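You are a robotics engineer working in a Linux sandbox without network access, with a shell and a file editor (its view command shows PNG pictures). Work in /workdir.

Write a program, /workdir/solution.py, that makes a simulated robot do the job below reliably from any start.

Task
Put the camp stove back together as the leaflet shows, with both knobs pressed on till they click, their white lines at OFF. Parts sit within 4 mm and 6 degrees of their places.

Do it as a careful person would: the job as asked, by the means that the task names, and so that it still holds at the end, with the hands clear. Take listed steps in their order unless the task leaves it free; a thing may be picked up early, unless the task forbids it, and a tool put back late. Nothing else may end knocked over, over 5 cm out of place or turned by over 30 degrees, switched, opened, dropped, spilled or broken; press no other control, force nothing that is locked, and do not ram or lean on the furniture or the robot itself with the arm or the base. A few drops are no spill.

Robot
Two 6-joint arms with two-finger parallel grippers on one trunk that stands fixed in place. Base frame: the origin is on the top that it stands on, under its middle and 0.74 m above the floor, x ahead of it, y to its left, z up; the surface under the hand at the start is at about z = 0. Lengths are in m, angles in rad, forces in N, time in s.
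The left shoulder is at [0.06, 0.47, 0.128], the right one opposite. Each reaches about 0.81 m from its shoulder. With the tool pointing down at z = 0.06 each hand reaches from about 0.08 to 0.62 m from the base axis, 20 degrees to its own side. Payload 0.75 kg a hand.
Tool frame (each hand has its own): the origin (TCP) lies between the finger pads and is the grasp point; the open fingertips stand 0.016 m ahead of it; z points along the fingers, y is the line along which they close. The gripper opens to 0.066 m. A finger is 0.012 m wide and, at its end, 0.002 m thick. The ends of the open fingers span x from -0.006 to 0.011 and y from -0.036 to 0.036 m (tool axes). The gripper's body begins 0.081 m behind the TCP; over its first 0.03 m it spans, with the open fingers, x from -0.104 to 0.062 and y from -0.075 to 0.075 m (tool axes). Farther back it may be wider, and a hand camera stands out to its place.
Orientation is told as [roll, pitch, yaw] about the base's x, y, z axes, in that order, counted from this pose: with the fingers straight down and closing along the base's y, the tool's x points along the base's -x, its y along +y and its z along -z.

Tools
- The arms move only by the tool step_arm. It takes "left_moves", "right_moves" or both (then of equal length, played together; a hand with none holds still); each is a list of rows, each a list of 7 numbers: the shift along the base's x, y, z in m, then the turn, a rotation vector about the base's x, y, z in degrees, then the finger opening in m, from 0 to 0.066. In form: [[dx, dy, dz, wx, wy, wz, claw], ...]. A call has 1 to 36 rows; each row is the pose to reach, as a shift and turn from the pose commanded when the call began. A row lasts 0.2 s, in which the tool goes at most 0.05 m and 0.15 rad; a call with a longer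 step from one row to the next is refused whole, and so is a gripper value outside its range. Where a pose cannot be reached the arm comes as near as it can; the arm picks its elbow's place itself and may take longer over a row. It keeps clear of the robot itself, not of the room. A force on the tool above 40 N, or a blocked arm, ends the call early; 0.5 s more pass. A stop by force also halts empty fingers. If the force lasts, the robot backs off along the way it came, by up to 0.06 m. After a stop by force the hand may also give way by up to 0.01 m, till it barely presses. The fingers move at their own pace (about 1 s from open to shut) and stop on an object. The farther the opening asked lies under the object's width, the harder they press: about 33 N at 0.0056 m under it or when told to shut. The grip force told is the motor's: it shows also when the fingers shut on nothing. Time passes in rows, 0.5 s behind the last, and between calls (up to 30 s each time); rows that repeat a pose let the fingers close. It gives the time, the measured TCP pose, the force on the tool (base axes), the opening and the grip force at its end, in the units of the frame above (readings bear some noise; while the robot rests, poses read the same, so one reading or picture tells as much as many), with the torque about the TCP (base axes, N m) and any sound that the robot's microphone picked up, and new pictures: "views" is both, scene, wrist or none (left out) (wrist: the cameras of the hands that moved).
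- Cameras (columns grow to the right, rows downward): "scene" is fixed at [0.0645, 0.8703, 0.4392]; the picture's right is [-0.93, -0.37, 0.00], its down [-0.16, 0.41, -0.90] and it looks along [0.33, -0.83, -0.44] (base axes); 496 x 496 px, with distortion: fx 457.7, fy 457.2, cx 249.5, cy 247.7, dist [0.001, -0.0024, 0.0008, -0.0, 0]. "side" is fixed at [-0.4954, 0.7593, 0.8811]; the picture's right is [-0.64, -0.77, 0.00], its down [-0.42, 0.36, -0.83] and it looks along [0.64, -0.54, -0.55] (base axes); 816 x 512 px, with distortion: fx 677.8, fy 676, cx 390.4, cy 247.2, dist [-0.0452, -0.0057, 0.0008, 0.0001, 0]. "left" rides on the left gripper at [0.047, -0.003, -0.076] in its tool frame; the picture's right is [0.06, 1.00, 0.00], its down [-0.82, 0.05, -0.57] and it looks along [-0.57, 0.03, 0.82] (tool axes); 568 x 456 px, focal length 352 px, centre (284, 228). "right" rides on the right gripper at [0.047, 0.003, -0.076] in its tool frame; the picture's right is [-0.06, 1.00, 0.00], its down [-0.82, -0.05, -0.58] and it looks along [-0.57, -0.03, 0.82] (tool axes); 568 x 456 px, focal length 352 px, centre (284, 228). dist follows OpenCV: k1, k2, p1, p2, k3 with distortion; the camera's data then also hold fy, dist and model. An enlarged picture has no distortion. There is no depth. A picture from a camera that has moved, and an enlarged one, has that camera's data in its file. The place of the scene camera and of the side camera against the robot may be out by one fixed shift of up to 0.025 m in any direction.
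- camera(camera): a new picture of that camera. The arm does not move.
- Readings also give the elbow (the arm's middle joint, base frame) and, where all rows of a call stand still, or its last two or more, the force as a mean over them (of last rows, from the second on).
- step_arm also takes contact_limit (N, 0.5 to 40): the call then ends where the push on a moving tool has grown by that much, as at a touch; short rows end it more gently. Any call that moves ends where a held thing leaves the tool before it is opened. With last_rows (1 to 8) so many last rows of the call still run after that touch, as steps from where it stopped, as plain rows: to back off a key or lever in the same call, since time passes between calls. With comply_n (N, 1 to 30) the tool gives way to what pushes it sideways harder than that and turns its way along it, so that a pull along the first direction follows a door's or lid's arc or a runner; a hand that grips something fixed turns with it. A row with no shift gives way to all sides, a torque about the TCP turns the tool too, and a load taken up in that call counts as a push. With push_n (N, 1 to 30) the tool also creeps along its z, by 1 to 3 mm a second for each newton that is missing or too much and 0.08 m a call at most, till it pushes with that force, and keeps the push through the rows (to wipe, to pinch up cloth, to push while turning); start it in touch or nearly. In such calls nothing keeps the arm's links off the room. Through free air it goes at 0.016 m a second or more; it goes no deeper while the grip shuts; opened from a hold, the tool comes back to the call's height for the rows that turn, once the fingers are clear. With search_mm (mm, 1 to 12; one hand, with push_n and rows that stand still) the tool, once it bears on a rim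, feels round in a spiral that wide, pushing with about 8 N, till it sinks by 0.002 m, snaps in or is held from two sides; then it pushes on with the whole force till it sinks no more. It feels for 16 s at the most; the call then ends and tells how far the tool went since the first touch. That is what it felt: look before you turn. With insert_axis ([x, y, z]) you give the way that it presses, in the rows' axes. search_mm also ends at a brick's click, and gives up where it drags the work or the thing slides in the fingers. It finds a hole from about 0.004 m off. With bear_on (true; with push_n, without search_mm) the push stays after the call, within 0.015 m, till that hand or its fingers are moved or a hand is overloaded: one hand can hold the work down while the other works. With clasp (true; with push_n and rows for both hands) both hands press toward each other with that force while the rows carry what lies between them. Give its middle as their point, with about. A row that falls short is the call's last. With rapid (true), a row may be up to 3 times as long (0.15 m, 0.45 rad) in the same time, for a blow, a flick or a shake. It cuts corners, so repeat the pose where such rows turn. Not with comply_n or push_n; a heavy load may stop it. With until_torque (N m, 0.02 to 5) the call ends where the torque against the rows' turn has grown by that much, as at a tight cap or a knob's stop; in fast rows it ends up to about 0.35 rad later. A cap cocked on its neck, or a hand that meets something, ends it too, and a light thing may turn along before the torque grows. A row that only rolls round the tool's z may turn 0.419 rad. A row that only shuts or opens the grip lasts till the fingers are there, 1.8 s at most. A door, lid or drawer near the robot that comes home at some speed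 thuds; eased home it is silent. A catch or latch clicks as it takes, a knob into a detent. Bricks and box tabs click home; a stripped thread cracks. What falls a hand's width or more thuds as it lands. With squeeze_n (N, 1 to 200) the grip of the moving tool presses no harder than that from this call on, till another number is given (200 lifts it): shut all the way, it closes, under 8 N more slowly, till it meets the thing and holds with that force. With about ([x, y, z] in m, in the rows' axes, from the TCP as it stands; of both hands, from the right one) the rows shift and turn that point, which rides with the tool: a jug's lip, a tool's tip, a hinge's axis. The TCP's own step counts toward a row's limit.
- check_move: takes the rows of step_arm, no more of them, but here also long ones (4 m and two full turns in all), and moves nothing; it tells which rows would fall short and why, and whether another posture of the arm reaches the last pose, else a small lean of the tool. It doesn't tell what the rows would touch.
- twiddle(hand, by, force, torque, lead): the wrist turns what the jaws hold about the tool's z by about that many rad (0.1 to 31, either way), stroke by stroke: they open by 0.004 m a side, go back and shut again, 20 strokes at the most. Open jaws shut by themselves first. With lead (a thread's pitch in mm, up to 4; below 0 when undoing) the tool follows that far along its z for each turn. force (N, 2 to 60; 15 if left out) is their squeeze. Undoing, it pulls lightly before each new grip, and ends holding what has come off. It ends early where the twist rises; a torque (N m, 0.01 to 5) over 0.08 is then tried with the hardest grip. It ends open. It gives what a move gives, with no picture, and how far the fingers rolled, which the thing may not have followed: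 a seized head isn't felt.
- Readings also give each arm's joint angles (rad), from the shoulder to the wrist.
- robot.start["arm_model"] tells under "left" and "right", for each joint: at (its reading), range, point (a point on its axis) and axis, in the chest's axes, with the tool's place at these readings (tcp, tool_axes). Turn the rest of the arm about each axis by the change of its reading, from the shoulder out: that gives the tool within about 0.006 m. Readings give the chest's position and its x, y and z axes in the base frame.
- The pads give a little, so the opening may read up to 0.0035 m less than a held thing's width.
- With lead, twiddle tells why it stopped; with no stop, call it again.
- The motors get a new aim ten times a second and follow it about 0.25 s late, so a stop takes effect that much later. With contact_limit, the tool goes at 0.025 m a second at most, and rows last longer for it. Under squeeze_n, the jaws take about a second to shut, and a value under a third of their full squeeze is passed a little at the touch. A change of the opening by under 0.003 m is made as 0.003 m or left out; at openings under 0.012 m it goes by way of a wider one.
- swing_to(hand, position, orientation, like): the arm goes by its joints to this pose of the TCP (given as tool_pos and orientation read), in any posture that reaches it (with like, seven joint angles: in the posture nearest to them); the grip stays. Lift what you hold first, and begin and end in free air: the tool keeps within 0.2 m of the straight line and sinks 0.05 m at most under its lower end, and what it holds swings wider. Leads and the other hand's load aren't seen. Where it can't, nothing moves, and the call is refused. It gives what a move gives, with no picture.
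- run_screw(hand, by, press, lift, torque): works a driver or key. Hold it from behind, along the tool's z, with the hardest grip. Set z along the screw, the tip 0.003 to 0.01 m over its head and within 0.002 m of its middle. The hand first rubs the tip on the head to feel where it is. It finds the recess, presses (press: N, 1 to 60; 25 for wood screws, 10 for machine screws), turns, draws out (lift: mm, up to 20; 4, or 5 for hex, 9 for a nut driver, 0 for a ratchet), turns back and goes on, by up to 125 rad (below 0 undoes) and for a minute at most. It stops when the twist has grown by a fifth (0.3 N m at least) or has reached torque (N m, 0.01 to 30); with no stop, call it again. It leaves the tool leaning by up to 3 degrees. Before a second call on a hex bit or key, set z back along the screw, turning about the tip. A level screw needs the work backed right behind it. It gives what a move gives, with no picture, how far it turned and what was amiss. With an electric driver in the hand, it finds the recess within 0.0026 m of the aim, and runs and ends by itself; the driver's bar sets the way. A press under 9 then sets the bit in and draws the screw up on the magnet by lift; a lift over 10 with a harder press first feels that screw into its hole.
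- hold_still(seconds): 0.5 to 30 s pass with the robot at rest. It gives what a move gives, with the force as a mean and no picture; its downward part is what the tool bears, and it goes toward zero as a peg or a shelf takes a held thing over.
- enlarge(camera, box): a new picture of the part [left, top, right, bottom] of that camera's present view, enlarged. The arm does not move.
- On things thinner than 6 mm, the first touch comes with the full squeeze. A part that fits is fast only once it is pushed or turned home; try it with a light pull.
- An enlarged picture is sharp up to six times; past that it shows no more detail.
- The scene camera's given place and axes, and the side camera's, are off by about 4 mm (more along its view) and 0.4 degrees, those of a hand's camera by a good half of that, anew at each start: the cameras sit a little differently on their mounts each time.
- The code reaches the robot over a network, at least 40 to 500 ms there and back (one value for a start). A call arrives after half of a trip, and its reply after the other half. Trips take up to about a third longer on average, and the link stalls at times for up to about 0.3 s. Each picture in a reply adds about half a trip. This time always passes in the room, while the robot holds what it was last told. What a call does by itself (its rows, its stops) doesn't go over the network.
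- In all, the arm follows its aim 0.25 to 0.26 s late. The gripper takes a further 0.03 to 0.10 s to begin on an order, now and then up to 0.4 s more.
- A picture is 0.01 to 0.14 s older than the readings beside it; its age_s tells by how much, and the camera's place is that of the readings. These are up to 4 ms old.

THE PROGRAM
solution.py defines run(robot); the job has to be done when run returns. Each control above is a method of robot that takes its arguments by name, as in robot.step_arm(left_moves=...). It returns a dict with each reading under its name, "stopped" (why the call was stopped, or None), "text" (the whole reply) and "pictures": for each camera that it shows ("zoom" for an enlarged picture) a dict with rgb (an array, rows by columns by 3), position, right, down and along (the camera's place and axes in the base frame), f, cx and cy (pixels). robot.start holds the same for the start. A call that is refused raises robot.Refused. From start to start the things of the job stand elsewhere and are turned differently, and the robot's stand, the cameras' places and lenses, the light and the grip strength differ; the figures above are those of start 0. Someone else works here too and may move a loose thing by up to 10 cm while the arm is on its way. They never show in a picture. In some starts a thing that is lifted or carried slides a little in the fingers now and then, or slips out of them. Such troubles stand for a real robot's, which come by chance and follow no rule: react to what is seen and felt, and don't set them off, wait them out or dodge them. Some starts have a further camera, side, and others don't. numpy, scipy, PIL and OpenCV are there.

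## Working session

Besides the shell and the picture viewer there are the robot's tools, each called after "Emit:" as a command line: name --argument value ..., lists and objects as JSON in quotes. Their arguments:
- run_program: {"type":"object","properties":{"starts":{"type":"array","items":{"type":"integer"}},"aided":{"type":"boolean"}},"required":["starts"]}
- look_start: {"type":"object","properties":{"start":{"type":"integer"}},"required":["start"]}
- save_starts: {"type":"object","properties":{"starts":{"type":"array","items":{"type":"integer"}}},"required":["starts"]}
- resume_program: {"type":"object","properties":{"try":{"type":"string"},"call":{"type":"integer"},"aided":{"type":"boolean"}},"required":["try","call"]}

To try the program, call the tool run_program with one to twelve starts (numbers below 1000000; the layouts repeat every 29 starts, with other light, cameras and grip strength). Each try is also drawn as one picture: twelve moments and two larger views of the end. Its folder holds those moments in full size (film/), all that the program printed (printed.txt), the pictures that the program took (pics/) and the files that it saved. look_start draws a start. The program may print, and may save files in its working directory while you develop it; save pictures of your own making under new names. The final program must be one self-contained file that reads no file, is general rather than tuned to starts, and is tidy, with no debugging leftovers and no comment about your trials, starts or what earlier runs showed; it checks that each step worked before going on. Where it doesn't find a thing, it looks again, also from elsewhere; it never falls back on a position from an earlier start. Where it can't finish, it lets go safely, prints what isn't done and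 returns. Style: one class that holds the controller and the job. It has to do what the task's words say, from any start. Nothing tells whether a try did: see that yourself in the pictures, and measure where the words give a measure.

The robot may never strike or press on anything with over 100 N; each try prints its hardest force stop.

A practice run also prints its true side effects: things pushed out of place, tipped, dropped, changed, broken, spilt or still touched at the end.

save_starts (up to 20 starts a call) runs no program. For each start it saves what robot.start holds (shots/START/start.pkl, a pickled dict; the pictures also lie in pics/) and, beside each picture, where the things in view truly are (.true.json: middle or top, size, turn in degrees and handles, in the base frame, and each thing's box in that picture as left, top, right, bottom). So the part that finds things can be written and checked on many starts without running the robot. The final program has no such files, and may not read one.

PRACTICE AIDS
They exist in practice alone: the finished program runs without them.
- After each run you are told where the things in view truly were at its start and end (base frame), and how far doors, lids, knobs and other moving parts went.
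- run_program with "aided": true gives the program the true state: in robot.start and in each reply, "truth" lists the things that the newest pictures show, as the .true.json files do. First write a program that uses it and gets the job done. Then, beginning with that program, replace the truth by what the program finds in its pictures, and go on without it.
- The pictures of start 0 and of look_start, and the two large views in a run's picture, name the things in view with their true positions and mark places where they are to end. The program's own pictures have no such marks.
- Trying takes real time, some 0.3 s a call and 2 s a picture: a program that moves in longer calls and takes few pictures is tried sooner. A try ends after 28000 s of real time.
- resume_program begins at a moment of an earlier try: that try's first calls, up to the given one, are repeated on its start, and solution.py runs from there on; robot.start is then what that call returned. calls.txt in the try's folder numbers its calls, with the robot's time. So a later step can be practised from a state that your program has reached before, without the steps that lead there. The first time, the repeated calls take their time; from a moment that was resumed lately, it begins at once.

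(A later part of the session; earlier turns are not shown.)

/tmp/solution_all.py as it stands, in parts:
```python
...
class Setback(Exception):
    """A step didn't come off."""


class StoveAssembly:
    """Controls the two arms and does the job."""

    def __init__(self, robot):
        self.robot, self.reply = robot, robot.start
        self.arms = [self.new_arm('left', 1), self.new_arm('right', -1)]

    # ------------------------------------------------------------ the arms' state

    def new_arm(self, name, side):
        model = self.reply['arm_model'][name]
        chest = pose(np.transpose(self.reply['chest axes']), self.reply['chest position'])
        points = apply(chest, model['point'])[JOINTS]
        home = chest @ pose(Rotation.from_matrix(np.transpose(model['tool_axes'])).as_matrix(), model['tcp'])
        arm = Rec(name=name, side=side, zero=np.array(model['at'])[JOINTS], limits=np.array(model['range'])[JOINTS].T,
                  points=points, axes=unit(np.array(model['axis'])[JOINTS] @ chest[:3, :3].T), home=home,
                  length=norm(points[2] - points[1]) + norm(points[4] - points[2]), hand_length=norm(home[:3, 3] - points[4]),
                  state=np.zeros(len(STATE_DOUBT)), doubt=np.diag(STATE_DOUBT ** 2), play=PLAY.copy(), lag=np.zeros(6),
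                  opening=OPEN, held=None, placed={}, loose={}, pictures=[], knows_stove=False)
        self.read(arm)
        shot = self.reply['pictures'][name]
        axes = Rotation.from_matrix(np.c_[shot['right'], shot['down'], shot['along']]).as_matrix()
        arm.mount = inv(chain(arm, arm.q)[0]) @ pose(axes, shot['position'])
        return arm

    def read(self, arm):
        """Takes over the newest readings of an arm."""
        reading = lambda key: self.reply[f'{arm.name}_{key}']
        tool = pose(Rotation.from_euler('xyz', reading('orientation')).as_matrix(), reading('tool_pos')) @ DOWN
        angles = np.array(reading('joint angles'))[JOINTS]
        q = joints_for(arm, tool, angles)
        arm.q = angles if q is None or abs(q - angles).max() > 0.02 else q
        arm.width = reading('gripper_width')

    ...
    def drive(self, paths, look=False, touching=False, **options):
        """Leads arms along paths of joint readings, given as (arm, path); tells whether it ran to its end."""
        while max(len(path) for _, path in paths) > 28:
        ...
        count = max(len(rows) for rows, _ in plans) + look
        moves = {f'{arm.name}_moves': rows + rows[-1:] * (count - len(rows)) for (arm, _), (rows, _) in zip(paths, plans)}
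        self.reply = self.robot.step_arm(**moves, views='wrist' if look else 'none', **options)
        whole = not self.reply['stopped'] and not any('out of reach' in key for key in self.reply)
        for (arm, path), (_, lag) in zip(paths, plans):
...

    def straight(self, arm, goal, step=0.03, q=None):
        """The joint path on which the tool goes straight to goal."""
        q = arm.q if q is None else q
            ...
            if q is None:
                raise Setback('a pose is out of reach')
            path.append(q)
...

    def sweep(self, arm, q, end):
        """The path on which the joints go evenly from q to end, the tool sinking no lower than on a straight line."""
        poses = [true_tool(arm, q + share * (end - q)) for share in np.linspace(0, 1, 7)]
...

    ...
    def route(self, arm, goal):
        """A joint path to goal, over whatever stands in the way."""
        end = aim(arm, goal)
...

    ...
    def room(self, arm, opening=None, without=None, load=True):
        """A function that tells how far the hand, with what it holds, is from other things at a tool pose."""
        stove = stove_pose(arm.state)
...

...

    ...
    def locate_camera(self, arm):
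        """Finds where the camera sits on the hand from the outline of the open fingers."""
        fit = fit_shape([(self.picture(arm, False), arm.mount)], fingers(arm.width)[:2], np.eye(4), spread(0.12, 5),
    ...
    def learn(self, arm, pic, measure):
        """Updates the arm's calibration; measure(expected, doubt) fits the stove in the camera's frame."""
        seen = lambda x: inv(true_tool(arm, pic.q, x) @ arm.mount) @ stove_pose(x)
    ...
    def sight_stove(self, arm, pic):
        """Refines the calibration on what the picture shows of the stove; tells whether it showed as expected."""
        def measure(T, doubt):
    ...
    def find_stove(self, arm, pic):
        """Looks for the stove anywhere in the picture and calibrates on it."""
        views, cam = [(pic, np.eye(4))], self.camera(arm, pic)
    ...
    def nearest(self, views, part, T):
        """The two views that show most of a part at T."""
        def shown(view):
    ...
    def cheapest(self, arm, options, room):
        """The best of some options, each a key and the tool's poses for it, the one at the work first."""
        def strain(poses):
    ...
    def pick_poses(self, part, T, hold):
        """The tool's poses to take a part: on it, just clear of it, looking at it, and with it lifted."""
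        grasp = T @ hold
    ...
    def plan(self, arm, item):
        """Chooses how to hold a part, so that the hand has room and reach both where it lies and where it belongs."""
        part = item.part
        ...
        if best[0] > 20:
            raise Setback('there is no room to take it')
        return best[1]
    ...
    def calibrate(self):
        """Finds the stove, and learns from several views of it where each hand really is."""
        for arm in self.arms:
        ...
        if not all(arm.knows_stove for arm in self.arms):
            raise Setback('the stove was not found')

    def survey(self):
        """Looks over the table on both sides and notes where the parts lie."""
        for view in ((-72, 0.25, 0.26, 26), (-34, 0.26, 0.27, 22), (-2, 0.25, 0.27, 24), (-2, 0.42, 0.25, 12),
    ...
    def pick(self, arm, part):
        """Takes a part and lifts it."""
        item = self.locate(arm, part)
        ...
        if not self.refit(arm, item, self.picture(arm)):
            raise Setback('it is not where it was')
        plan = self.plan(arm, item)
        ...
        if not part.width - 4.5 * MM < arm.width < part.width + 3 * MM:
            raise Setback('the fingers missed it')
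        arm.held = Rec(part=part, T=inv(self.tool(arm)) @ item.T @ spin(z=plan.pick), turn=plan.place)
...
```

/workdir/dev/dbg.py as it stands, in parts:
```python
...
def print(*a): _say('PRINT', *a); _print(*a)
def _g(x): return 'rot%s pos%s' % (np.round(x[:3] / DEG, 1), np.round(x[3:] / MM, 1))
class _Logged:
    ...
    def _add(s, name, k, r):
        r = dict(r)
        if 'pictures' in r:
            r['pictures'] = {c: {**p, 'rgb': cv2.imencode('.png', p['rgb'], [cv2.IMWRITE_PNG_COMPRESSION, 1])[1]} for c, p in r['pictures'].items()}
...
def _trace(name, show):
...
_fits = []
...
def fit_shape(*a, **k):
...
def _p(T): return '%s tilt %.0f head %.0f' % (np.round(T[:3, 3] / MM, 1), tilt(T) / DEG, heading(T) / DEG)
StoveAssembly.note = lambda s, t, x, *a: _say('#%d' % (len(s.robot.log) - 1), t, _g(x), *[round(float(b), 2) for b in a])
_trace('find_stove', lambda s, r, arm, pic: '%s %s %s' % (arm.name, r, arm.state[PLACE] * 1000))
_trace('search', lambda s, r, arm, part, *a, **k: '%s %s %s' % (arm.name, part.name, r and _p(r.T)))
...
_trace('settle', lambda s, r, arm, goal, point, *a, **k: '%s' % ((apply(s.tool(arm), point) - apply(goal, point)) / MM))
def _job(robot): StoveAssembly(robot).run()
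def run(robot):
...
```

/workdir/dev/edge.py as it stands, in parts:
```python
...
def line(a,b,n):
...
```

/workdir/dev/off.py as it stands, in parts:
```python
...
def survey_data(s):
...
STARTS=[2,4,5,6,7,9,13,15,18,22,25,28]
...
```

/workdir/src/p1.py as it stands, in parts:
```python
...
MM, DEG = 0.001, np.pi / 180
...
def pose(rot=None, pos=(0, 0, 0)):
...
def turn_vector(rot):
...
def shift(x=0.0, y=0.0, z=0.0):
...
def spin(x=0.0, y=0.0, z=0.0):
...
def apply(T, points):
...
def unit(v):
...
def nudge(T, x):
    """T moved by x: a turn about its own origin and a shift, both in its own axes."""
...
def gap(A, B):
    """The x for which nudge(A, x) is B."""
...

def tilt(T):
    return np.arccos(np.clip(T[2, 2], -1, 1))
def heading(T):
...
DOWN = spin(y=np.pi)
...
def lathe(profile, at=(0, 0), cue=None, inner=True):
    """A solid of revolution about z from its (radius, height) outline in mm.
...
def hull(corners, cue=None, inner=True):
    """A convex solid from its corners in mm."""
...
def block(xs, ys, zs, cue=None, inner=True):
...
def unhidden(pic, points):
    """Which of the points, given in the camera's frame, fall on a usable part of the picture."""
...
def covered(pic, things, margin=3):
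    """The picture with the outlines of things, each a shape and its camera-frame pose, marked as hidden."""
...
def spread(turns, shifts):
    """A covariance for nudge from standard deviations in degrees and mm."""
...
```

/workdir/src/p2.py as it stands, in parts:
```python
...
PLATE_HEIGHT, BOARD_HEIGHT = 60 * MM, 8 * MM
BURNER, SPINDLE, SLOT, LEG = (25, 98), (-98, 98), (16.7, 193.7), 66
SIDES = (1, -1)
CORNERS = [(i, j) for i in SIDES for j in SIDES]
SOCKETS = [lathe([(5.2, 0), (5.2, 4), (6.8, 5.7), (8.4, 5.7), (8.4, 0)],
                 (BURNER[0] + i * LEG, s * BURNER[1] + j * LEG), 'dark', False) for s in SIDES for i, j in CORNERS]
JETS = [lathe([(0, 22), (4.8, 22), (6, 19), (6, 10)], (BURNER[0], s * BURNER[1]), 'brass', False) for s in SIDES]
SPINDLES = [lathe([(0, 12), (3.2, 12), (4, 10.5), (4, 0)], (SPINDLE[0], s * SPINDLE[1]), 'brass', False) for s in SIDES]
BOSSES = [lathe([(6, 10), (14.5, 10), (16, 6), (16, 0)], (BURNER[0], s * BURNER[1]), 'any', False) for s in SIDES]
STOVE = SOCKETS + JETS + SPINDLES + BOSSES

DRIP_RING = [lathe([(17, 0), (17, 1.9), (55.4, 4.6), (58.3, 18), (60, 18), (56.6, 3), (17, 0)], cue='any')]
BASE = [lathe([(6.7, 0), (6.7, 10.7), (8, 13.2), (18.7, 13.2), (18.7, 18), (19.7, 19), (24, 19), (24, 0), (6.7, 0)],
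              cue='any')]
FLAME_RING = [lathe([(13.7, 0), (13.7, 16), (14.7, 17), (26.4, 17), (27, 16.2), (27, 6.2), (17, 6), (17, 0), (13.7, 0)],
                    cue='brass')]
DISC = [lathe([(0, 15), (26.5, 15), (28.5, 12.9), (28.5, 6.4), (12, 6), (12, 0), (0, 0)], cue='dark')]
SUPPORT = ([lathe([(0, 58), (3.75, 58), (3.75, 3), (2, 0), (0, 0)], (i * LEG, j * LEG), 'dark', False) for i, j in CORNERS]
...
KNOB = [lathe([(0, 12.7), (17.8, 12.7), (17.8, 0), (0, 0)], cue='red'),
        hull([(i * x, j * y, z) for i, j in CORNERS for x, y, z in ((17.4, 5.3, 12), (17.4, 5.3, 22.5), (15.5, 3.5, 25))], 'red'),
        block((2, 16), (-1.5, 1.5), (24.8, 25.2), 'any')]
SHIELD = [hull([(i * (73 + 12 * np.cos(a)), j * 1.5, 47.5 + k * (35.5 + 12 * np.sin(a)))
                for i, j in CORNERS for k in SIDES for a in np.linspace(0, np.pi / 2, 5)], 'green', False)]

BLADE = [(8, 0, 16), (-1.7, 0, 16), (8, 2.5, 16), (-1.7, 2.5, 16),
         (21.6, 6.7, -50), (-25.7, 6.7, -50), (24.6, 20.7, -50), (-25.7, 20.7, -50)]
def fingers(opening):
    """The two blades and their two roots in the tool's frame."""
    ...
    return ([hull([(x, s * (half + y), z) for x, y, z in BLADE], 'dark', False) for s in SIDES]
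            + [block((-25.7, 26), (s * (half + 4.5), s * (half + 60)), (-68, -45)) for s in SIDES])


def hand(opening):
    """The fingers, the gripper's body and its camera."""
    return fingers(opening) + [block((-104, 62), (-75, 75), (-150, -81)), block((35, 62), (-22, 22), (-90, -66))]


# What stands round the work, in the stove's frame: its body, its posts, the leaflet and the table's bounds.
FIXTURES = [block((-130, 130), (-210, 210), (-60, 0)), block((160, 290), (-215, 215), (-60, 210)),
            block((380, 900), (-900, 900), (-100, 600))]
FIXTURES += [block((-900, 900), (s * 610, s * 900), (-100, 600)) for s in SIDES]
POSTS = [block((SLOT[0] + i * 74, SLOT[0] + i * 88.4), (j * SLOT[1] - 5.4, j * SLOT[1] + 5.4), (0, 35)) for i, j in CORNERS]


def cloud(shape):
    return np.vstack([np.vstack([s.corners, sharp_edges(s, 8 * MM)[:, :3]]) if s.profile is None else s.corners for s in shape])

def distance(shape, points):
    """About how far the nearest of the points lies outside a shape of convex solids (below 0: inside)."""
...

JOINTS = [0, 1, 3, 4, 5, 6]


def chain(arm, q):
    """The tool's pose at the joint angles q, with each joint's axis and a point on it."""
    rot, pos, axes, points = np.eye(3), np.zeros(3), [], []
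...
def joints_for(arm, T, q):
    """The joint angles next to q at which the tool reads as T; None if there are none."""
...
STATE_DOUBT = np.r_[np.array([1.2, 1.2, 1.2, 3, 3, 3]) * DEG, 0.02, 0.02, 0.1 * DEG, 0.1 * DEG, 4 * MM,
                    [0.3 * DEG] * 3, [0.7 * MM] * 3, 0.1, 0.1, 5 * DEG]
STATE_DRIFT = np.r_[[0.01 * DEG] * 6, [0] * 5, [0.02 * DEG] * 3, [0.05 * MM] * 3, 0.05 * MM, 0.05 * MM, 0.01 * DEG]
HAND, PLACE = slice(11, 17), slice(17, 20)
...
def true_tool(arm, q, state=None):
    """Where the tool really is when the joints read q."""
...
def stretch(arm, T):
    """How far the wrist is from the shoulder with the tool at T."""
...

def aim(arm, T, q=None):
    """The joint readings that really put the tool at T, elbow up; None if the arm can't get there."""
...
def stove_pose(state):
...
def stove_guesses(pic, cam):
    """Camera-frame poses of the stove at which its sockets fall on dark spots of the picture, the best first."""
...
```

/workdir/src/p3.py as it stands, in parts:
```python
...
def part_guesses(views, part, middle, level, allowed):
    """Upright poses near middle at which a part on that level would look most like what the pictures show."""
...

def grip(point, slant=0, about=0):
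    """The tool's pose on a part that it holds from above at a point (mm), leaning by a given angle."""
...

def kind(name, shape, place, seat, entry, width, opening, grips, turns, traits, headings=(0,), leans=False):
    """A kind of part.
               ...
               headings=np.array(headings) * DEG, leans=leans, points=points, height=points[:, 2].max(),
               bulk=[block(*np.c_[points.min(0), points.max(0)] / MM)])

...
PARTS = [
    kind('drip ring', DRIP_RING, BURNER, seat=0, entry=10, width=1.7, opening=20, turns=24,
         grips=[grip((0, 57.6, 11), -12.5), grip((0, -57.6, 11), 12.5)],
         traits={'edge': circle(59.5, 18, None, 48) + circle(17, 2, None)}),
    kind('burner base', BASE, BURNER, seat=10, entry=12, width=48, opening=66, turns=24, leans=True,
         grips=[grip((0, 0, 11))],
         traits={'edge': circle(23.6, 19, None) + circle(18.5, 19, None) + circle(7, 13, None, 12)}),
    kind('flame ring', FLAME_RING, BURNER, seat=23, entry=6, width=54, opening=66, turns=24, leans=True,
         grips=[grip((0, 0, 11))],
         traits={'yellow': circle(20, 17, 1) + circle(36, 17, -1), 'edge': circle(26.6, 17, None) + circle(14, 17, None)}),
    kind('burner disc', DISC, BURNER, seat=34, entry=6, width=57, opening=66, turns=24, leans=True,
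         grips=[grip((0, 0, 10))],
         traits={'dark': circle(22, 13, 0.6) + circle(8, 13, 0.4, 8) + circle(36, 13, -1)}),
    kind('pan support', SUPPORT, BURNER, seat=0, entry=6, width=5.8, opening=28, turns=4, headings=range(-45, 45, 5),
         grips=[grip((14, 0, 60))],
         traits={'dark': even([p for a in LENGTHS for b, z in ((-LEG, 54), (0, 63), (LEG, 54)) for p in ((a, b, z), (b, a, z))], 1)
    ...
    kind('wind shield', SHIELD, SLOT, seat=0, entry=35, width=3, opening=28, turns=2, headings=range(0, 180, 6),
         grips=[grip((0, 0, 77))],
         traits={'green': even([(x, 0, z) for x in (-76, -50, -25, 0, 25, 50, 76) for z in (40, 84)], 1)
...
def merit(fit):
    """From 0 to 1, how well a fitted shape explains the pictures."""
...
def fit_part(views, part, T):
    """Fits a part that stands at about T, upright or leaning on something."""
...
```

```bash
cd /workdir && cp -r src src_v009 && python - <<'E'
import re
def sub(f,a,b):
    s=open(f).read(); assert s.count(a)==1,(f,a,s.count(a)); open(f,'w').write(s.replace(a,b))
p='src/p1.py'
sub(p,'''def tilt(T):''','''def slopes(T, moved, count):
    """How a pose moved(x) departs from T, in the terms of nudge, with each of count small numbers x."""
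    return np.array([gap(T, moved(x)) for x in 1e-5 * np.eye(count)]).T / 1e-5


def tilt(T):''')
p='src/p2.py'
sub(p,"(16.7, 193.7), 66","(16.7, 194), 66")
sub(p,"STOVE = SOCKETS + JETS + SPINDLES + BOSSES","""POSTS = [block((SLOT[0] + i * 74, SLOT[0] + i * 88.4), (j * SLOT[1] - 5.2, j * SLOT[1] + 5.2), (0, 35), 'any', False)
         for i, j in CORNERS]
STOVE = SOCKETS + JETS + SPINDLES + BOSSES + POSTS""")
sub(p,"(6.7, 10.7), (8, 13.2), (18.7, 13.2)","(6.7, 10.1), (8, 12.6), (18.7, 12.6)")
sub(p,"[(13.7, 0), (13.7, 16), (14.7, 17), (26.4, 17), (27, 16.2), (27, 6.2), (17, 6), (17, 0), (13.7, 0)]","[(13.9, 0), (13.7, 16), (14.7, 17), (26.4, 17), (27, 16.2), (27, 6.2), (17, 6), (17, 0), (13.9, 0)]")
sub(p,"(28.5, 12.9), (28.5, 6.4)","(28.5, 12.65), (28.5, 6.15)")
s=open(p).read()
a=s.index("KNOB = "); b=s.index("SHIELD = ")
s=s[:a]+'''KNOB = [lathe([(0, 13), (17.9, 13), (17.9, 0), (0, 0)], cue='red'),
        hull([(i * x, j * y, z) for i, j in CORNERS for x, y, z in ((16.7, 5.6, 12), (16.7, 5.6, 22), (14.7, 3.6, 25))],
             'red', False),
        block((1.75, 16), (-1.75, 1.75), (24.8, 25.2), 'any')]
'''+s[b:]
a=s.index("def hand("); b=s.index("def cloud(")
s=s[:a]+'''def hand(opening):
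    """The fingers, the gripper's body, its bracket, its camera and the wrist."""
    return fingers(opening) + [block((-30, 30), (-75, 75), (-111, -60)), block((-104, -30), (-25, 25), (-160, -95)),
                               block((30, 62), (-22, 22), (-90, -66)), block((-30, 30), (-30, 30), (-220, -111))]


# What stands round the work, in the stove's frame: the walls, the stove's body and the leaflet.
WALLS = [block((380, 900), (-900, 900), (-100, 900)), block((-900, 900), (-900, -605), (-100, 900))]
FIXTURES = WALLS + [block((-130, 130), (-210, 210), (-60, 0)), block((160, 290), (-215, 215), (-60, 210))]
FOOT = [hull([(r * np.cos(a), r * np.sin(a), z) for a in np.arange(12) * np.pi / 6 for z in (-20, top)])
        for r, top in ((118, 75), (95, 130), (75, 200))]


'''+s[b:]
s=s.replace("s * (half + 60))","s * (half + 42))")
s=s.replace('''def aim(arm, T, q=None):''','''def elbow_corner(arm, T):
    """The far corner of the upper arm with the tool at T."""
    reach = T[:3, 3] - arm.hand_length * T[:3, 2] - arm.points[1]
    angle = np.arctan2(reach[2], norm(reach[:2])) + np.arccos(min(norm(reach) / arm.length, 1)) + 11.3 * DEG
    return arm.points[1] + 0.3 * np.r_[np.cos(angle) * unit(reach[:2]), np.sin(angle)]


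def aim(arm, T, q=None):''')
s=s.replace('''JOINTS = [0, 1, 3, 4, 5, 6]
''','''JOINTS = [0, 1, 3, 4, 5, 6]
WAIST_LIMIT = 1.37  # beyond this the arm meets the trunk
''')
open(p,'w').write(s)
p='src/p3.py'
s=open(p).read()
a=s.index("def grip("); b=s.index("def kind(")
s=s[:a]+'''def grip(point, about=0):
    """The tool's pose on a part that it holds from above at a point (mm), leaning by a given angle."""
    return lambda lean: (shift(*np.multiply(point, MM)) @ spin(z=about * DEG) @ DOWN @ spin(y=lean)
                         @ shift(*-PAD) @ shift(z=-4 * MM * np.sin(abs(lean))))


'''+s[b:]
s=s.replace("grips=[grip((0, 57.6, 11), -12.5), grip((0, -57.6, 11), 12.5)]","grips=[grip((0, 57.8, 11)), grip((0, -57.8, 11))]")
s=s.replace("entry=10, width=1.7, opening=20","entry=10, width=4.5, opening=22")
s=s.replace('''entry=6, width=54, opening=66, turns=24, leans=True,
         grips=[grip((0, 0, 11))]''','''entry=6, width=54, opening=66, turns=24, leans=True,
         grips=[grip((0, 0, 12))]''')
s=s.replace("grips=[grip((0, 0, 10))]","grips=[grip((0, 0, 11))]")
open(p,'w').write(s)
sub('src/p2.py',"BLADE = [","PAD = np.array([3, 0, 13]) * MM  # where the fingertips bear on what they hold\nBLADE = [")
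E
cat > src/p4.py <<'E'

# ---------------------------------------------------------------- the controller and the job

PLAY = np.array([3.5, 17, 9.5, 5.5, 5.7, 5.5]) / 1000  # how far each joint trails its command while it moves, rad
OPEN = 0.066
ATTEMPTS = 6

# Lookouts: bearing (degrees outward), reach and height about an arm's foot, then the tool's lean and twist.
STOVE_LOOKOUTS = [(-55, 0.37, 0.24, 0, 30), (-48, 0.42, 0.22, 12, -25), (-58, 0.36, 0.2, -5, 0),
                  (-45, 0.3, 0.27, 0, 0), (-65, 0.4, 0.25, 0, 20), (-35, 0.4, 0.25, 5, -20)]
TABLE_LOOKOUTS = [(-72, 0.25, 0.26, 26, 0), (-34, 0.26, 0.27, 22, 0), (-2, 0.25, 0.27, 24, 0), (-2, 0.42, 0.25, 12, 0),
                  (-17, 0.44, 0.24, 6, 12)]
MORE_LOOKOUTS = [(-45, 0.42, 0.25, 15, 0), (-70, 0.38, 0.25, 20, -30), (-20, 0.33, 0.25, 15, 0), (15, 0.3, 0.25, 20, 0),
                 (-55, 0.24, 0.22, 30, 0), (-10, 0.24, 0.22, 30, 0), (-8, 0.47, 0.21, 0, 0), (-25, 0.47, 0.22, 0, 0)]
PARKED = (-22, 0.33, 0.21, 0, 0)


class Setback(Exception):
    """A step didn't come off."""


class StoveAssembly:
    """Controls the two arms and does the job."""

    def __init__(self, robot):
        self.robot, self.reply = robot, robot.start
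        self.arms = [self.new_arm('left', 1), self.new_arm('right', -1)]

    # ------------------------------------------------------------ the arms' state

    def new_arm(self, name, side):
        model = self.reply['arm_model'][name]
        chest = pose(np.transpose(self.reply['chest axes']), self.reply['chest position'])
        points = apply(chest, model['point'])[JOINTS]
        home = chest @ pose(Rotation.from_matrix(np.transpose(model['tool_axes'])).as_matrix(), model['tcp'])
        arm = Rec(name=name, side=side, zero=np.array(model['at'])[JOINTS], limits=np.array(model['range'])[JOINTS].T,
                  points=points, axes=unit(np.array(model['axis'])[JOINTS] @ chest[:3, :3].T), home=home,
                  length=norm(points[2] - points[1]) + norm(points[4] - points[2]),
                  hand_length=norm(home[:3, 3] - points[4]), state=np.zeros(len(STATE_DOUBT)),
                  doubt=np.diag(STATE_DOUBT ** 2), lag=np.zeros(6), opening=OPEN, sightings=0,
                  held=None, clicked=False, last_seen=None, loose={}, placed={})
        arm.limits[1, 0] = WAIST_LIMIT
        self.read(arm)
        shot = self.reply['pictures'][name]
        axes = Rotation.from_matrix(np.c_[shot['right'], shot['down'], shot['along']]).as_matrix()
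        arm.mount = inv(chain(arm, arm.q)[0]) @ pose(axes, shot['position'])
        return arm

    def read(self, arm):
        """Takes over the newest readings of an arm."""
        reading = lambda key: self.reply[f'{arm.name}_{key}']
        tool = pose(Rotation.from_euler('xyz', reading('orientation')).as_matrix(), reading('tool_pos')) @ DOWN
        angles = np.array(reading('joint angles'))[JOINTS]
        q = joints_for(arm, tool, angles)
        arm.q = angles if q is None or abs(q - angles).max() > 0.02 else q
        arm.width = reading('gripper_width')

    def other(self, arm):
        return self.arms[arm is self.arms[0]]

    def tool(self, arm):
        return true_tool(arm, arm.q)

    def seat(self, arm, part, seen_by=None):
        """Where that arm's part belongs, by the calibration of the arm that looks at it."""
        return stove_pose((seen_by or arm).state) @ shift(part.place[0] * MM, arm.side * part.place[1] * MM, part.seat)

    # ------------------------------------------------------------ moving

    def commands(self, arm, path, fine):
        """The poses to command, from the present one on, to lead the joints along a path, and the last one's joints.

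        Each joint is commanded ahead by its friction's play; fine steps keep the lead that it has."""
        lag, last = np.clip(arm.lag, -PLAY, PLAY), arm.q
        poses = [chain(arm, arm.q + arm.lag)[0]]
        for q in path:
            lag, last = lag if fine else np.clip(lag + q - last, -PLAY, PLAY), q
            before = poses[-1]
            move = gap(before, chain(arm, q + lag)[0])
            count = int(max(norm(move[:3]) / 0.147, norm(move[3:]) / 0.049)) + 1
            poses += [nudge(before, k / count * move) for k in range(1, count + 1)]
        return poses, last + lag

    def drive(self, paths, fine=False, touching=False, views='none', **options):
        """Leads arms along paths of joint readings, given as (arm, path)."""
        plans = [self.commands(arm, path, fine) for arm, path in paths]
        count = max(len(poses) for poses, _ in plans)
        for first in range(0, count - 1, 36):
            moves = {}
            for (arm, _), (poses, _) in zip(paths, plans):
                start, *rest = (poses + poses[-1:] * count)[first:min(first + 37, count)]
                moves[f'{arm.name}_moves'] = [[*(T - start)[:3, 3].tolist(), *(turn_vector((T @ inv(start))[:3, :3]) / DEG).tolist(),
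                                               float(arm.opening)] for T in rest]
            try:
                self.reply = self.robot.step_arm(**moves, views=views, **options)
            except self.robot.Refused as refusal:
                raise Setback(f'a move was refused: {refusal}')
            trouble = self.reply['stopped'] or next((key for key in self.reply if 'out of reach' in key), None)
            for (arm, _), (_, end) in zip(paths, plans):
                self.read(arm)
                arm.lag = np.zeros(6) if trouble else end - arm.q if touching else np.clip(end - arm.q, -PLAY, PLAY)
                if arm.held and (arm.width < 1 * MM or 'left the tool' in (trouble or '')):
                    arm.last_seen, arm.held = (self.tool(arm) @ arm.held.T)[:3, 3], None
                    trouble = 'it slipped out of the fingers'
            if trouble:
                raise Setback(trouble)

    def joints(self, arm, T, q=None):
        q = aim(arm, T, q)
        if q is None:
            raise Setback('a pose is out of reach')
        return q

    def straight(self, arm, goal, step):
        """The joint path on which the tool goes straight to goal."""
        start, path = self.tool(arm), [arm.q]
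        move = gap(start, goal)
        count = int(max(norm(move[:3]) / 0.11, norm(move[3:]) / step)) + 1
        for share in np.arange(1, count + 1) / count:
            path.append(self.joints(arm, nudge(start, share * move), path[-1]))
        return path[1:]

    def sweep(self, arm, q, end):
        """The path on which the joints go evenly from q to end, the tool sinking no lower than on a straight line."""
        poses = [true_tool(arm, q + share * (end - q)) for share in np.linspace(0, 1, 7)]
        moves = np.array([gap(a, b) for a, b in zip(poses, poses[1:])])
        count = int(6 * max(norm(moves[:, :3], axis=1).max() / 0.135, norm(moves[:, 3:], axis=1).max() / 0.044)) + 1
        path = []
        for share in np.r_[np.arange(0.5, count), count] / count:
            angles = q + share * (end - q)
            T = true_tool(arm, angles)
            sag = (1 - share) * poses[0][2, 3] + share * poses[-1][2, 3] - T[2, 3]
            raised = aim(arm, shift(z=sag) @ T, angles) if sag > MM else None
            path.append(angles if raised is None else raised)
        return path

    def within_reach(self, arm, T):
        """The pose T, drawn toward the arm's foot or away from it as far as the arm needs."""
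        outward, outline = np.r_[unit(T[:2, 3] - arm.points[0, :2]), 0], cloud(hand(OPEN))
        for _ in range(60):
            if stretch(arm, T) > arm.length - 8 * MM:
                T = shift(*-3 * MM * outward) @ T
            elif self.own_room(arm, T, outline) < 10 * MM:
                T = shift(*3 * MM * outward) @ T
            else:
                break
        return T

    def raised(self, arm, q, height):
        """The joints with the tool brought up to a height, or as near to it as they can."""
        T = true_tool(arm, q)
        for rise in np.arange(height - T[2, 3], MM, -0.02):
            higher = aim(arm, self.within_reach(arm, shift(z=rise) @ T), q)
            if higher is not None:
                return higher
        return q

    def route(self, arm, goal):
        """A joint path to goal, over whatever stands in the way."""
        end = self.joints(arm, goal)
        if not arm.sightings:
            return self.sweep(arm, arm.q, end)
        room = self.room(arm)
        ends = [true_tool(arm, q) for q in (arm.q, end)]
        needed = min(20 * MM, *(room(T) - 2 * MM for T in ends))
        low, high = sorted(T[2, 3] for T in ends)
        routes = []
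        for height in [low] + list(high + np.arange(0, 0.15, 0.025)):
            stops = [arm.q, self.raised(arm, arm.q, height), self.raised(arm, end, height), end]
            legs = [self.sweep(arm, a, b) for a, b in zip(stops, stops[1:]) if abs(a - b).max() > 0.002]
            path = [q for leg in legs for q in leg] or [end]
            routes.append((min(room(true_tool(arm, q)) for q in path), path))
            if routes[-1][0] >= needed:
                break
        return max(routes, key=lambda route: route[0])[1]

    def travel(self, *goals):
        """Brings arms, given as (arm, tool pose), to their goals."""
        self.drive([(arm, self.route(arm, goal)) for arm, goal in goals])

    def glide(self, arm, goal, step=0.015, **options):
        self.drive([(arm, self.straight(arm, goal, step))], **options)

    def approach(self, arm, goal, point, way):
        """Brings the tool to goal along a direction, in short steps that each take out the sideways error of a point
        that rides with it. Returns how far that point is left short, and how far aside."""
        def errors():
            error = apply(goal, point) - apply(self.tool(arm), point)
            return error @ way, error - (error @ way) * way

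        ahead, aside = errors()
        for _ in range(int(ahead / (4.5 * MM)) + 4):
            if ahead < 1 * MM:
                break
            steps, now = np.ceil(ahead / (4.5 * MM)), self.tool(arm)
            rot = (goal if steps > 1 and norm(gap(now, goal)[:3]) > 1 * DEG else now)[:3, :3]
            target = pose(rot, apply(now, point) + aside + ahead / steps * way - rot @ point)
            self.drive([(arm, [self.joints(arm, target, arm.q)])], fine=True)
            ahead, aside = errors()
        return ahead, norm(aside)

    def set_fingers(self, arm, opening):
        arm.opening = opening
        self.drive([(arm, [arm.q])], fine=True)

    def let_go(self, arm):
        """Opens the fingers a little, draws them back from the thing and lifts the hand."""
        arm.held = None
        self.set_fingers(arm, min(OPEN, arm.width + 15 * MM))
        self.glide(arm, self.within_reach(arm, self.tool(arm) @ shift(z=-0.035)))
        arm.opening = OPEN
        self.drive([(arm, self.sweep(arm, arm.q, self.raised(arm, arm.q, min(self.tool(arm)[2, 3] + 0.04, 0.24))))])

    def lookout(self, arm, bearing, reach, height, lean, twist):
        foot = shift(*arm.points[0, :2]) @ spin(z=arm.side * bearing * DEG)
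        T = foot @ shift(reach, 0, height) @ spin(z=arm.side * twist * DEG) @ DOWN @ spin(y=lean * DEG)
        return self.within_reach(arm, T)

    def lookout_at(self, arm, point, distance, lean):
        """A tool pose from which the camera has a point well in view."""
        bearing = np.arctan2(*(point - arm.points[0])[1::-1])
        bearing = arm.side * max(arm.side * bearing, -70 * DEG)
        return self.within_reach(arm, shift(*point) @ spin(z=bearing) @ DOWN @ spin(y=lean * DEG) @ shift(z=-distance))

    def park(self, *arms):
        self.travel(*[(arm, self.lookout(arm, *PARKED)) for arm in arms])

    # ------------------------------------------------------------ keeping clear

    def own_room(self, arm, T, outline):
        """How far the hand is from the arm's foot, and the upper arm from the walls, with the tool at T."""
        foot = distance(FOOT, apply(T, outline) - (*arm.points[0, :2], 0))
        if not arm.sightings:
            return foot
        return min(foot, distance(WALLS, apply(inv(stove_pose(arm.state)), [elbow_corner(arm, T)])) - 55 * MM)

    def room(self, arm, opening=None, without=None):
        """A function that tells how far the hand, with what it holds, is from other things at a tool pose."""
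        stove, held = stove_pose(arm.state), arm.held
        things = [apply(item.T, item.part.points) for item in arm.loose.values() if item is not without]
        things += [apply(self.seat(owner, part, arm), part.points) for owner in self.arms for part in owner.placed.values()]
        things = np.vstack(things + [apply(stove, cloud(POSTS + JETS + SPINDLES))])
        solids = hand(arm.width if opening is None else opening)
        outline = np.vstack([cloud(solids)] + ([apply(held.T, held.part.points)] if held else []))

        def clearance(T):
            near = apply(inv(T), things[norm(things - T[:3, 3], axis=1) < 0.22])
            gaps = [distance(solids, near), distance(FIXTURES, apply(inv(stove) @ T, outline)), self.own_room(arm, T, outline)]
            if held:
                gaps.append(distance(held.part.bulk, apply(inv(held.T), near)))
            return min(gaps)
        return clearance

    # ------------------------------------------------------------ seeing the stove

    def picture(self, arm, hide_fingers=True):
        shot = self.reply['pictures'][arm.name]
        hidden = np.ones(shot['rgb'].shape[:2], np.uint8)
        hidden[4:-4, 4:-4] = 0
        pic = Rec(smooth=cv2.GaussianBlur(shot['rgb'].astype(np.float32), (0, 0), 0.7), hidden=hidden, q=arm.q,
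                  f=shot['f'], centre=np.array([shot['cx'], shot['cy']]) - 0.5)
        return covered(pic, [(fingers(arm.width), inv(arm.mount))], 5) if hide_fingers else pic

    def look(self, *arms):
        """New pictures from the hands' cameras."""
        self.drive([(arm, [arm.q]) for arm in arms], fine=True, views='wrist')
        return [self.picture(arm) for arm in arms]

    def camera(self, arm, pic):
        return true_tool(arm, pic.q) @ arm.mount

    def views(self, arm, pictures):
        return [(pic, self.camera(arm, pic)) for pic in pictures]

    def locate_camera(self, arm):
        """Finds where the camera sits on the hand from the outline of the open fingers."""
        fit = fit_shape([(self.picture(arm, False), arm.mount)], fingers(arm.width)[:2], np.eye(4), spread(0.12, 5),
                        (30, 20, 12, 6, 3, 2), step=0.7 * MM)
        if fit.support > 0.5:
            arm.mount = inv(fit.T) @ arm.mount
        return fit.support > 0.5

    def learn(self, arm, pic, measure):
        """Updates the arm's calibration; measure(expected, doubt) fits the stove in the camera's frame."""
        seen = lambda x: inv(true_tool(arm, pic.q, arm.state + x) @ arm.mount) @ stove_pose(arm.state + x)
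        T, P = seen(0), arm.doubt + np.diag(STATE_DRIFT ** 2)
        J = slopes(T, seen, len(P))
        S = J @ P @ J.T + J[:, HAND] @ spread(0.06, 0.2) @ J[:, HAND].T
        fit = measure(T, S)
        if fit:
            gain = P @ J.T @ inv(S)
            arm.state, arm.doubt = arm.state + gain @ gap(T, fit.T), P - gain @ (S - fit.doubt) @ gain.T
        return fit

    def sight_stove(self, arm, pic):
        """Refines the calibration on what the picture shows of the stove; tells whether it showed as expected."""
        things = [(part.shape, self.seat(owner, part, arm)) for owner in self.arms for part in owner.placed.values()]
        things += [(owner.held.part.shape, self.shared(arm, owner) @ self.tool(owner) @ owner.held.T)
                   for owner in self.arms if owner.held]
        view = covered(pic, [(shape, inv(self.camera(arm, pic)) @ T) for shape, T in things]), np.eye(4)

        def measure(T, doubt):
            fit = fit_shape([view], STOVE, T, doubt, (10, 6, 3, 2, 2))
            return fit if fit.count > 0.4 * fit.total + 5 else None
        return bool(self.learn(arm, pic, measure))

    def shared(self, arm, owner):
        """Takes poses by the calibration of owner to those by that of arm, by way of the stove."""
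        return stove_pose(arm.state) @ inv(stove_pose(owner.state))

    def find_stove(self, arm, pic):
        """Looks for the stove anywhere in the picture and calibrates on it."""
        views, cam = [(pic, np.eye(4))], self.camera(arm, pic)
        fits = [fit_shape(views, STOVE, T, spread(2, 8), (10, 6, 3, 2)) for T in stove_guesses(pic, cam)]
        best = max(fits, key=lambda fit: fit.count * fit.support, default=None)
        if not best or best.support < 0.45 or best.count < 100:
            return False
        place = (cam @ best.T)[:2, 3]
        if not arm.sightings or norm(place - arm.state[PLACE][:2]) > 0.05:
            arm.doubt[PLACE], arm.doubt[:, PLACE] = 0, 0
            arm.doubt[PLACE, PLACE] = np.diag(STATE_DOUBT[PLACE] ** 2)
            arm.state[PLACE], arm.sightings = (*place, 0), 0
        self.learn(arm, pic, lambda T, doubt: fit_shape(views, STOVE, best.T, doubt, (3, 2), T))
        arm.sightings += 1
        return True

    def calibrate(self):
        """Finds the stove, and learns from several views of it where each hand really is."""
        unsure = [arm for arm in self.arms if not self.locate_camera(arm)]
        for number, view in enumerate(STOVE_LOOKOUTS, 1):
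            self.travel(*[(arm, self.lookout(arm, *view)) for arm in self.arms])
            for arm, pic in zip(self.arms, self.look(*self.arms)):
                if any(arm is one for one in unsure) and self.locate_camera(arm):
                    unsure = [one for one in unsure if one is not arm]
                if not self.find_stove(arm, pic) and arm.sightings:
                    arm.sightings += self.sight_stove(arm, pic)
            if number >= 3 and all(arm.sightings >= 3 for arm in self.arms):
                return
        if not all(arm.sightings for arm in self.arms):
            raise Setback('the stove was not found')

    # ------------------------------------------------------------ seeing the parts

    def nearest(self, views, part, T):
        """The two views that show most of a part at T."""
        def shown(view):
            Q = apply(inv(view[1]) @ T, part.points)
            return unhidden(view[0], Q).mean() ** 2 / norm(Q.mean(0))
        return sorted(views, key=shown, reverse=True)[:2]

    def search(self, arm, part, pictures, levels=(6 * MM,)):
        """Looks for a part in the pictures, on the arm's half of the work; notes it and tells whether it was seen."""
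        stove = inv(stove_pose(arm.state))

        def allowed(places, level):
            x, y = np.moveaxis(places @ stove[:2, :2].T + stove[:2, 3], -1, 0)
            over_stove = (abs(x) < 0.135) & (abs(y) < 0.215)
            reach = norm(places - arm.points[0, :2], axis=-1)
            return ((over_stove == (level > 0.05)) & (y * arm.side > -0.05) & (abs(y) < 0.65) & (x < 0.37)
                    & ((x < 0.135) | (abs(y) > 0.215)) & (reach > 0.1) & (reach < 0.66))

        views, fits = self.views(arm, pictures), []
        middle = arm.points[0, :2] + (0.27, -0.13 * arm.side)
        for group in [views] + [[view] for view in views if len(views) > 1]:
            for level in levels:
                for T in part_guesses(group, part, middle, level, lambda places: allowed(places, level)):
                    fits.append(fit_part(self.nearest(group, part, T), part, T))
                    if merit(fits[-1]) > 0.62:
                        break
            best = max(fits, key=merit, default=None)
            if best and merit(best) > 0.5:
                arm.loose[part.name] = Rec(part=part, T=best.T, pictures=[pic for pic, _ in self.nearest(views, part, best.T)])
                return True
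        return False

    def survey(self):
        """Looks over the table on both sides and notes where the parts lie."""
        pictures = []
        for view in TABLE_LOOKOUTS:
            self.travel(*[(arm, self.lookout(arm, *view)) for arm in self.arms])
            pictures.append(self.look(*self.arms))
        for arm, own in zip(self.arms, zip(*pictures)):
            for pic in own:
                self.sight_stove(arm, pic)
            for part in PARTS:
                self.search(arm, part, own)

    def locate(self, arm, part):
        """The part as last seen. If it is lost, the arm looks for it round that place and then all over its side."""
        if part.name in arm.loose:
            return arm.loose[part.name]
        goals = [self.lookout(arm, *view) for view in TABLE_LOOKOUTS + MORE_LOOKOUTS]
        if arm.last_seen is not None:
            goals.sort(key=lambda T: norm(apply(T, (-0.05, 0, 0.23))[:2] - arm.last_seen[:2]))
            goals.insert(0, self.lookout_at(arm, np.r_[arm.last_seen[:2], 0], 0.24, 0))
        levels = [6 * MM] + [PLATE_HEIGHT + height * MM for height in {3, 16, 30, part.seat / MM}]
        for goal in (T for T in goals if aim(arm, T) is not None):
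            arm.opening = OPEN
            self.travel((arm, goal))
            pictures = self.look(arm)
            self.sight_stove(arm, pictures[0])
            if self.search(arm, part, pictures, levels):
                return arm.loose[part.name]
        raise Setback('it is nowhere to be seen')

    def refit(self, arm, item):
        """Measures a loose part anew from where the hand is."""
        pic, = self.look(arm)
        view, part = self.views(arm, [pic]), item.part
        both = fit_part(view + self.views(arm, item.pictures[-2:]), part, item.T)
        fit = fit_shape(view, part.shape, both.T, spread(0.3, 0.5), (3, 2))
        if merit(fit) < part.least_merit:
            arm.last_seen = arm.loose.pop(part.name).T[:3, 3]
            raise Setback('it is not where it was')
        item.T, item.pictures = fit.T, item.pictures + [pic]

    def stove_views(self, arm, watchers):
        """New views from the watching arms, calibrated on the stove and given in the frame of arm."""
        views = []
        for watcher, pic in zip(watchers, self.look(*watchers)):
            self.sight_stove(watcher, pic)
            if watcher is not arm:
                things = [(part.shape, self.seat(owner, part, watcher)) for owner in self.arms for part in owner.placed.values()]
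                things.append((hand(arm.width), self.shared(watcher, arm) @ self.tool(arm)))
                pic = covered(pic, [(shape, inv(self.camera(watcher, pic)) @ T) for shape, T in things])
            views.append((pic, self.shared(arm, watcher) @ self.camera(watcher, pic)))
        return views

    def measure_held(self, arm, watchers):
        """Measures how the part sits in the fingers, where it may have slid or swung between the pads."""
        held, views = arm.held, self.stove_views(arm, watchers)
        views = [(pic, inv(self.tool(arm)) @ cam) for pic, cam in views]
        slid = lambda x: nudge(shift(*PAD), x) @ shift(*-PAD) @ held.T
        J = slopes(held.T, slid, 6)
        doubt = J @ spread((1.5, 5, 1.5), (4, 0.7, 4)) @ J.T
        fits = []
        for pitch, x, z in [(0, 0, 0), (0, 0, 6), (0, 6, 0), (0, -6, 0), (12, 0, 0), (-12, 0, 0), (24, 0, 0), (-24, 0, 0)]:
            T = slid(np.array([0, pitch * DEG, 0, x * MM, 0, z * MM]))
            fits.append(fit_shape(views, held.part.shape, T, doubt, (16, 10, 5, 3, 2), step=1.0 * MM))
            if merit(fits[-1]) > 0.65:
                break
        best = max(fits, key=merit)
        if merit(best) > 0.4:
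            held.T = best.T
        return merit(best) > 0.4

    def misfit(self, arm, part, T):
        """How far a part at T is from its seat: sideways, upward, and by which angle."""
        D = inv(self.seat(arm, part)) @ T
        askew = 0 if len(part.turns) > 4 else min(abs(np.angle(np.exp(1j * (heading(D) - part.turns)))))
        return norm(apply(D, (0, 0, part.height / 2))[:2]), D[2, 3], max(tilt(D), askew)

    def seated(self, arm, part, T):
        aside, up, angle = self.misfit(arm, part, T)
        return aside < 3.2 * MM and -4 * MM < up < 2.5 * MM and angle < 4.5 * DEG

    # ------------------------------------------------------------ choosing a grasp

    def cheapest(self, arm, options, room):
        """The best of some options, each a key and the tool's poses for it, the one at the work first."""
        def strain(poses):
            T = poses[0]
            outward = unit(T[:2, 3] - arm.points[0, :2])
            spare = arm.length - max(stretch(arm, P) for P in poses)
            return (0.5 * np.arccos(np.clip(-unit(T[:2, 0]) @ outward, -1, 1)) ** 2 / np.pi + 2 * tilt(T @ DOWN) ** 2
                    + (3 * max(0, 1 - spare / 0.03) ** 2 if spare > 3 * MM else np.inf))

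        best = np.inf, None
        for cost, key, poses in sorted(((strain(poses), key, poses) for key, poses in options), key=lambda o: o[0]):
            if cost >= best[0]:
                break
            cost += room(poses)
            if cost < best[0] and all(aim(arm, T) is not None for T in poses):
                best = cost, key
        return best

    def pick_poses(self, part, T, hold):
        """The tool's poses to take a part: on it, just clear of it, looking at it, and with it lifted."""
        grasp = T @ hold
        depth = part.height - hold[2, 3] + 16 * MM
        lift = max(0.04 - apply(T, part.points)[:, 2].min(), part.entry + 0.018)
        return grasp, grasp @ shift(z=-depth - 10 * MM), grasp @ shift(z=-depth - 0.045), shift(z=lift) @ grasp

    def place_poses(self, part, T, hold):
        """The tool's poses to put a part in: seated, hovering, and drawn back empty."""
        return T @ hold, shift(z=part.hover) @ T @ hold, T @ hold @ shift(z=-0.035)

    def plan(self, arm, item):
        """Chooses how to hold a part, so that the hand has room and reach both where it lies and where it belongs."""
        part = item.part
        seat, clearance = self.seat(arm, part), self.room(arm, part.opening, item)
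        tips = np.vstack([s.corners for s in fingers(part.opening)])
        lowest = apply(item.T, part.points)[:, 2].min()
        floor = min(lowest + 3 * MM, PLATE_HEIGHT if lowest > 0.04 else BOARD_HEIGHT)
        squeeze = lambda gap, wanted: 4 * max(0, 1 - gap / wanted) ** 2 + 20 * (gap < 0)

        def at_pick(poses):
            return (squeeze(min(clearance(T) for T in poses), 15 * MM)
                    + squeeze(apply(poses[0], tips)[:, 2].min() - floor, 5 * MM))

        def at_seat(poses):
            return squeeze(min(clearance(T) for T in poses) + 5 * MM, 12 * MM)

        best = np.inf, None
        for lean in np.array([0, 10, -10, 20, -20, 30, -30]) * DEG:
            for hold in (style(lean) for style in part.grips):
                cost = 3 * lean ** 2
                if cost < best[0]:
                    pick = self.cheapest(arm, [(a, self.pick_poses(part, item.T @ spin(z=a), hold)) for a in part.turns], at_pick)
                    place = self.cheapest(arm, [(a, self.place_poses(part, seat @ spin(z=a), hold)) for a in part.turns], at_seat)
                    if cost + pick[0] + place[0] < best[0]:
                        best = cost + pick[0] + place[0], Rec(hold=hold, pick=pick[1], place=place[1])
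        if best[0] > 20:
            arm.last_seen = arm.loose.pop(part.name).T[:3, 3]
            raise Setback('there is no room to take it')
        return best[1]

    # ------------------------------------------------------------ the steps

    def pick(self, arm, item):
        """Takes a part and lifts it."""
        part, arm.opening = item.part, OPEN
        poses = lambda: self.pick_poses(part, item.T @ spin(z=plan.pick), plan.hold)
        if part.shape is SHIELD:
            self.travel((arm, self.lookout_at(arm, apply(item.T, (0, 0, part.height / 2)), 0.13, -25)))
        else:
            plan = self.plan(arm, item)
            self.travel((arm, poses()[2]))
        self.refit(arm, item)
        plan, arm.opening = self.plan(arm, item), part.opening
        if norm(gap(self.tool(arm), poses()[2])[:3]) > 20 * DEG:
            self.travel((arm, poses()[2]))
        self.glide(arm, poses()[1])
        self.refit(arm, item)
        grasp, _, _, lifted = poses()
        short, aside = self.approach(arm, grasp, PAD, grasp[:3, 2])
        if short > 4 * MM or aside > 4 * MM:
            raise Setback('the fingers were blocked')
        self.set_fingers(arm, 0)
        if not max(part.width - 4.5 * MM, 1 * MM) < arm.width < part.width + 2 * MM:
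            raise Setback('the fingers missed it')
        squared = nudge(plan.hold, gap(grasp, self.tool(arm)) * (0, 1, 0, 1, 0, 1))
        arm.held = Rec(part=part, T=inv(squared), turn=plan.place, origin=item.T @ spin(z=plan.pick))
        arm.clicked &= part.shape is not KNOB
        del arm.loose[part.name]
        self.glide(arm, lifted)

    def press_on(self, arm):
        """Presses the held knob down till it clicks."""
        for force in (20, 30):
            self.drive([(arm, [arm.q] * 8)], fine=True, touching=True, push_n=force, insert_axis=[0, 0, -1])
            arm.clicked = any(sound in str(self.reply.get('heard')) for sound in ('snap', 'click'))
            if arm.clicked:
                break
        return arm.clicked

    def insert(self, arm, watchers, goal):
        """Lowers the hovering part into its seat; goal(height) is the tool's pose with the part that high above it."""
        held, part, down = arm.held, arm.held.part, np.array([0, 0, -1.0])
        measured = self.measure_held(arm, watchers)
        self.glide(arm, goal(part.entry + 17 * MM))
        self.approach(arm, goal(part.entry + 9 * MM), held.T[:3, 3], down)
        if not (self.measure_held(arm, watchers) or measured):
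            return False
        if self.approach(arm, goal(part.entry + 3 * MM), held.T[:3, 3], down)[1] > 1.6 * MM:
            return False
        sink = lambda height: shift(z=goal(height)[2, 3] - self.tool(arm)[2, 3]) @ self.tool(arm)
        if part.shape is KNOB:
            self.glide(arm, sink(4 * MM), 4 * MM, fine=True, touching=True)
            return self.misfit(arm, part, self.tool(arm) @ held.T)[1] < 9 * MM and self.press_on(arm)
        for depth in (1.5 * MM, 3 * MM):
            if self.misfit(arm, part, self.tool(arm) @ held.T)[1] > 1 * MM:
                self.glide(arm, sink(-depth), 4 * MM, fine=True)
        self.measure_held(arm, watchers)
        return self.seated(arm, part, self.tool(arm) @ held.T)

    def place(self, arm):
        """Carries the held part to the stove, puts it in, lets go and looks how it sits."""
        held, part = arm.held, arm.held.part
        seat = lambda: self.seat(arm, part) @ spin(z=held.turn)
        goal = lambda height: shift(z=height) @ seat() @ inv(held.T)
        goals = [(arm, goal(part.hover))]
        if part.shape is SHIELD:
            across = stove_pose(self.other(arm).state) @ shift(SLOT[0] * MM, -0.06 * arm.side, 0.16)
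            across = across @ spin(z=arm.side * np.pi / 2) @ DOWN @ spin(y=-20 * DEG)
            goals.append((self.other(arm), self.within_reach(self.other(arm), across)))
        watchers = [watcher for watcher, _ in goals]
        self.travel(*goals)
        for _ in range(3):
            if self.insert(arm, watchers, goal):
                break
            self.glide(arm, shift(z=goal(part.hover)[2, 3] - self.tool(arm)[2, 3]) @ self.tool(arm), 0.01)
        else:
            raise Setback('it would not go into its seat')
        self.let_go(arm)
        arm.last_seen = seat()[:3, 3]
        fit = fit_part(self.stove_views(arm, watchers), part, seat())
        self.note('placed', gap(seat(), fit.T), merit(fit))
        if merit(fit) > part.least_merit:
            arm.loose[part.name] = Rec(part=part, T=fit.T, pictures=[])
        if len(watchers) > 1:
            self.park(self.other(arm))

    def put_back(self, arm):
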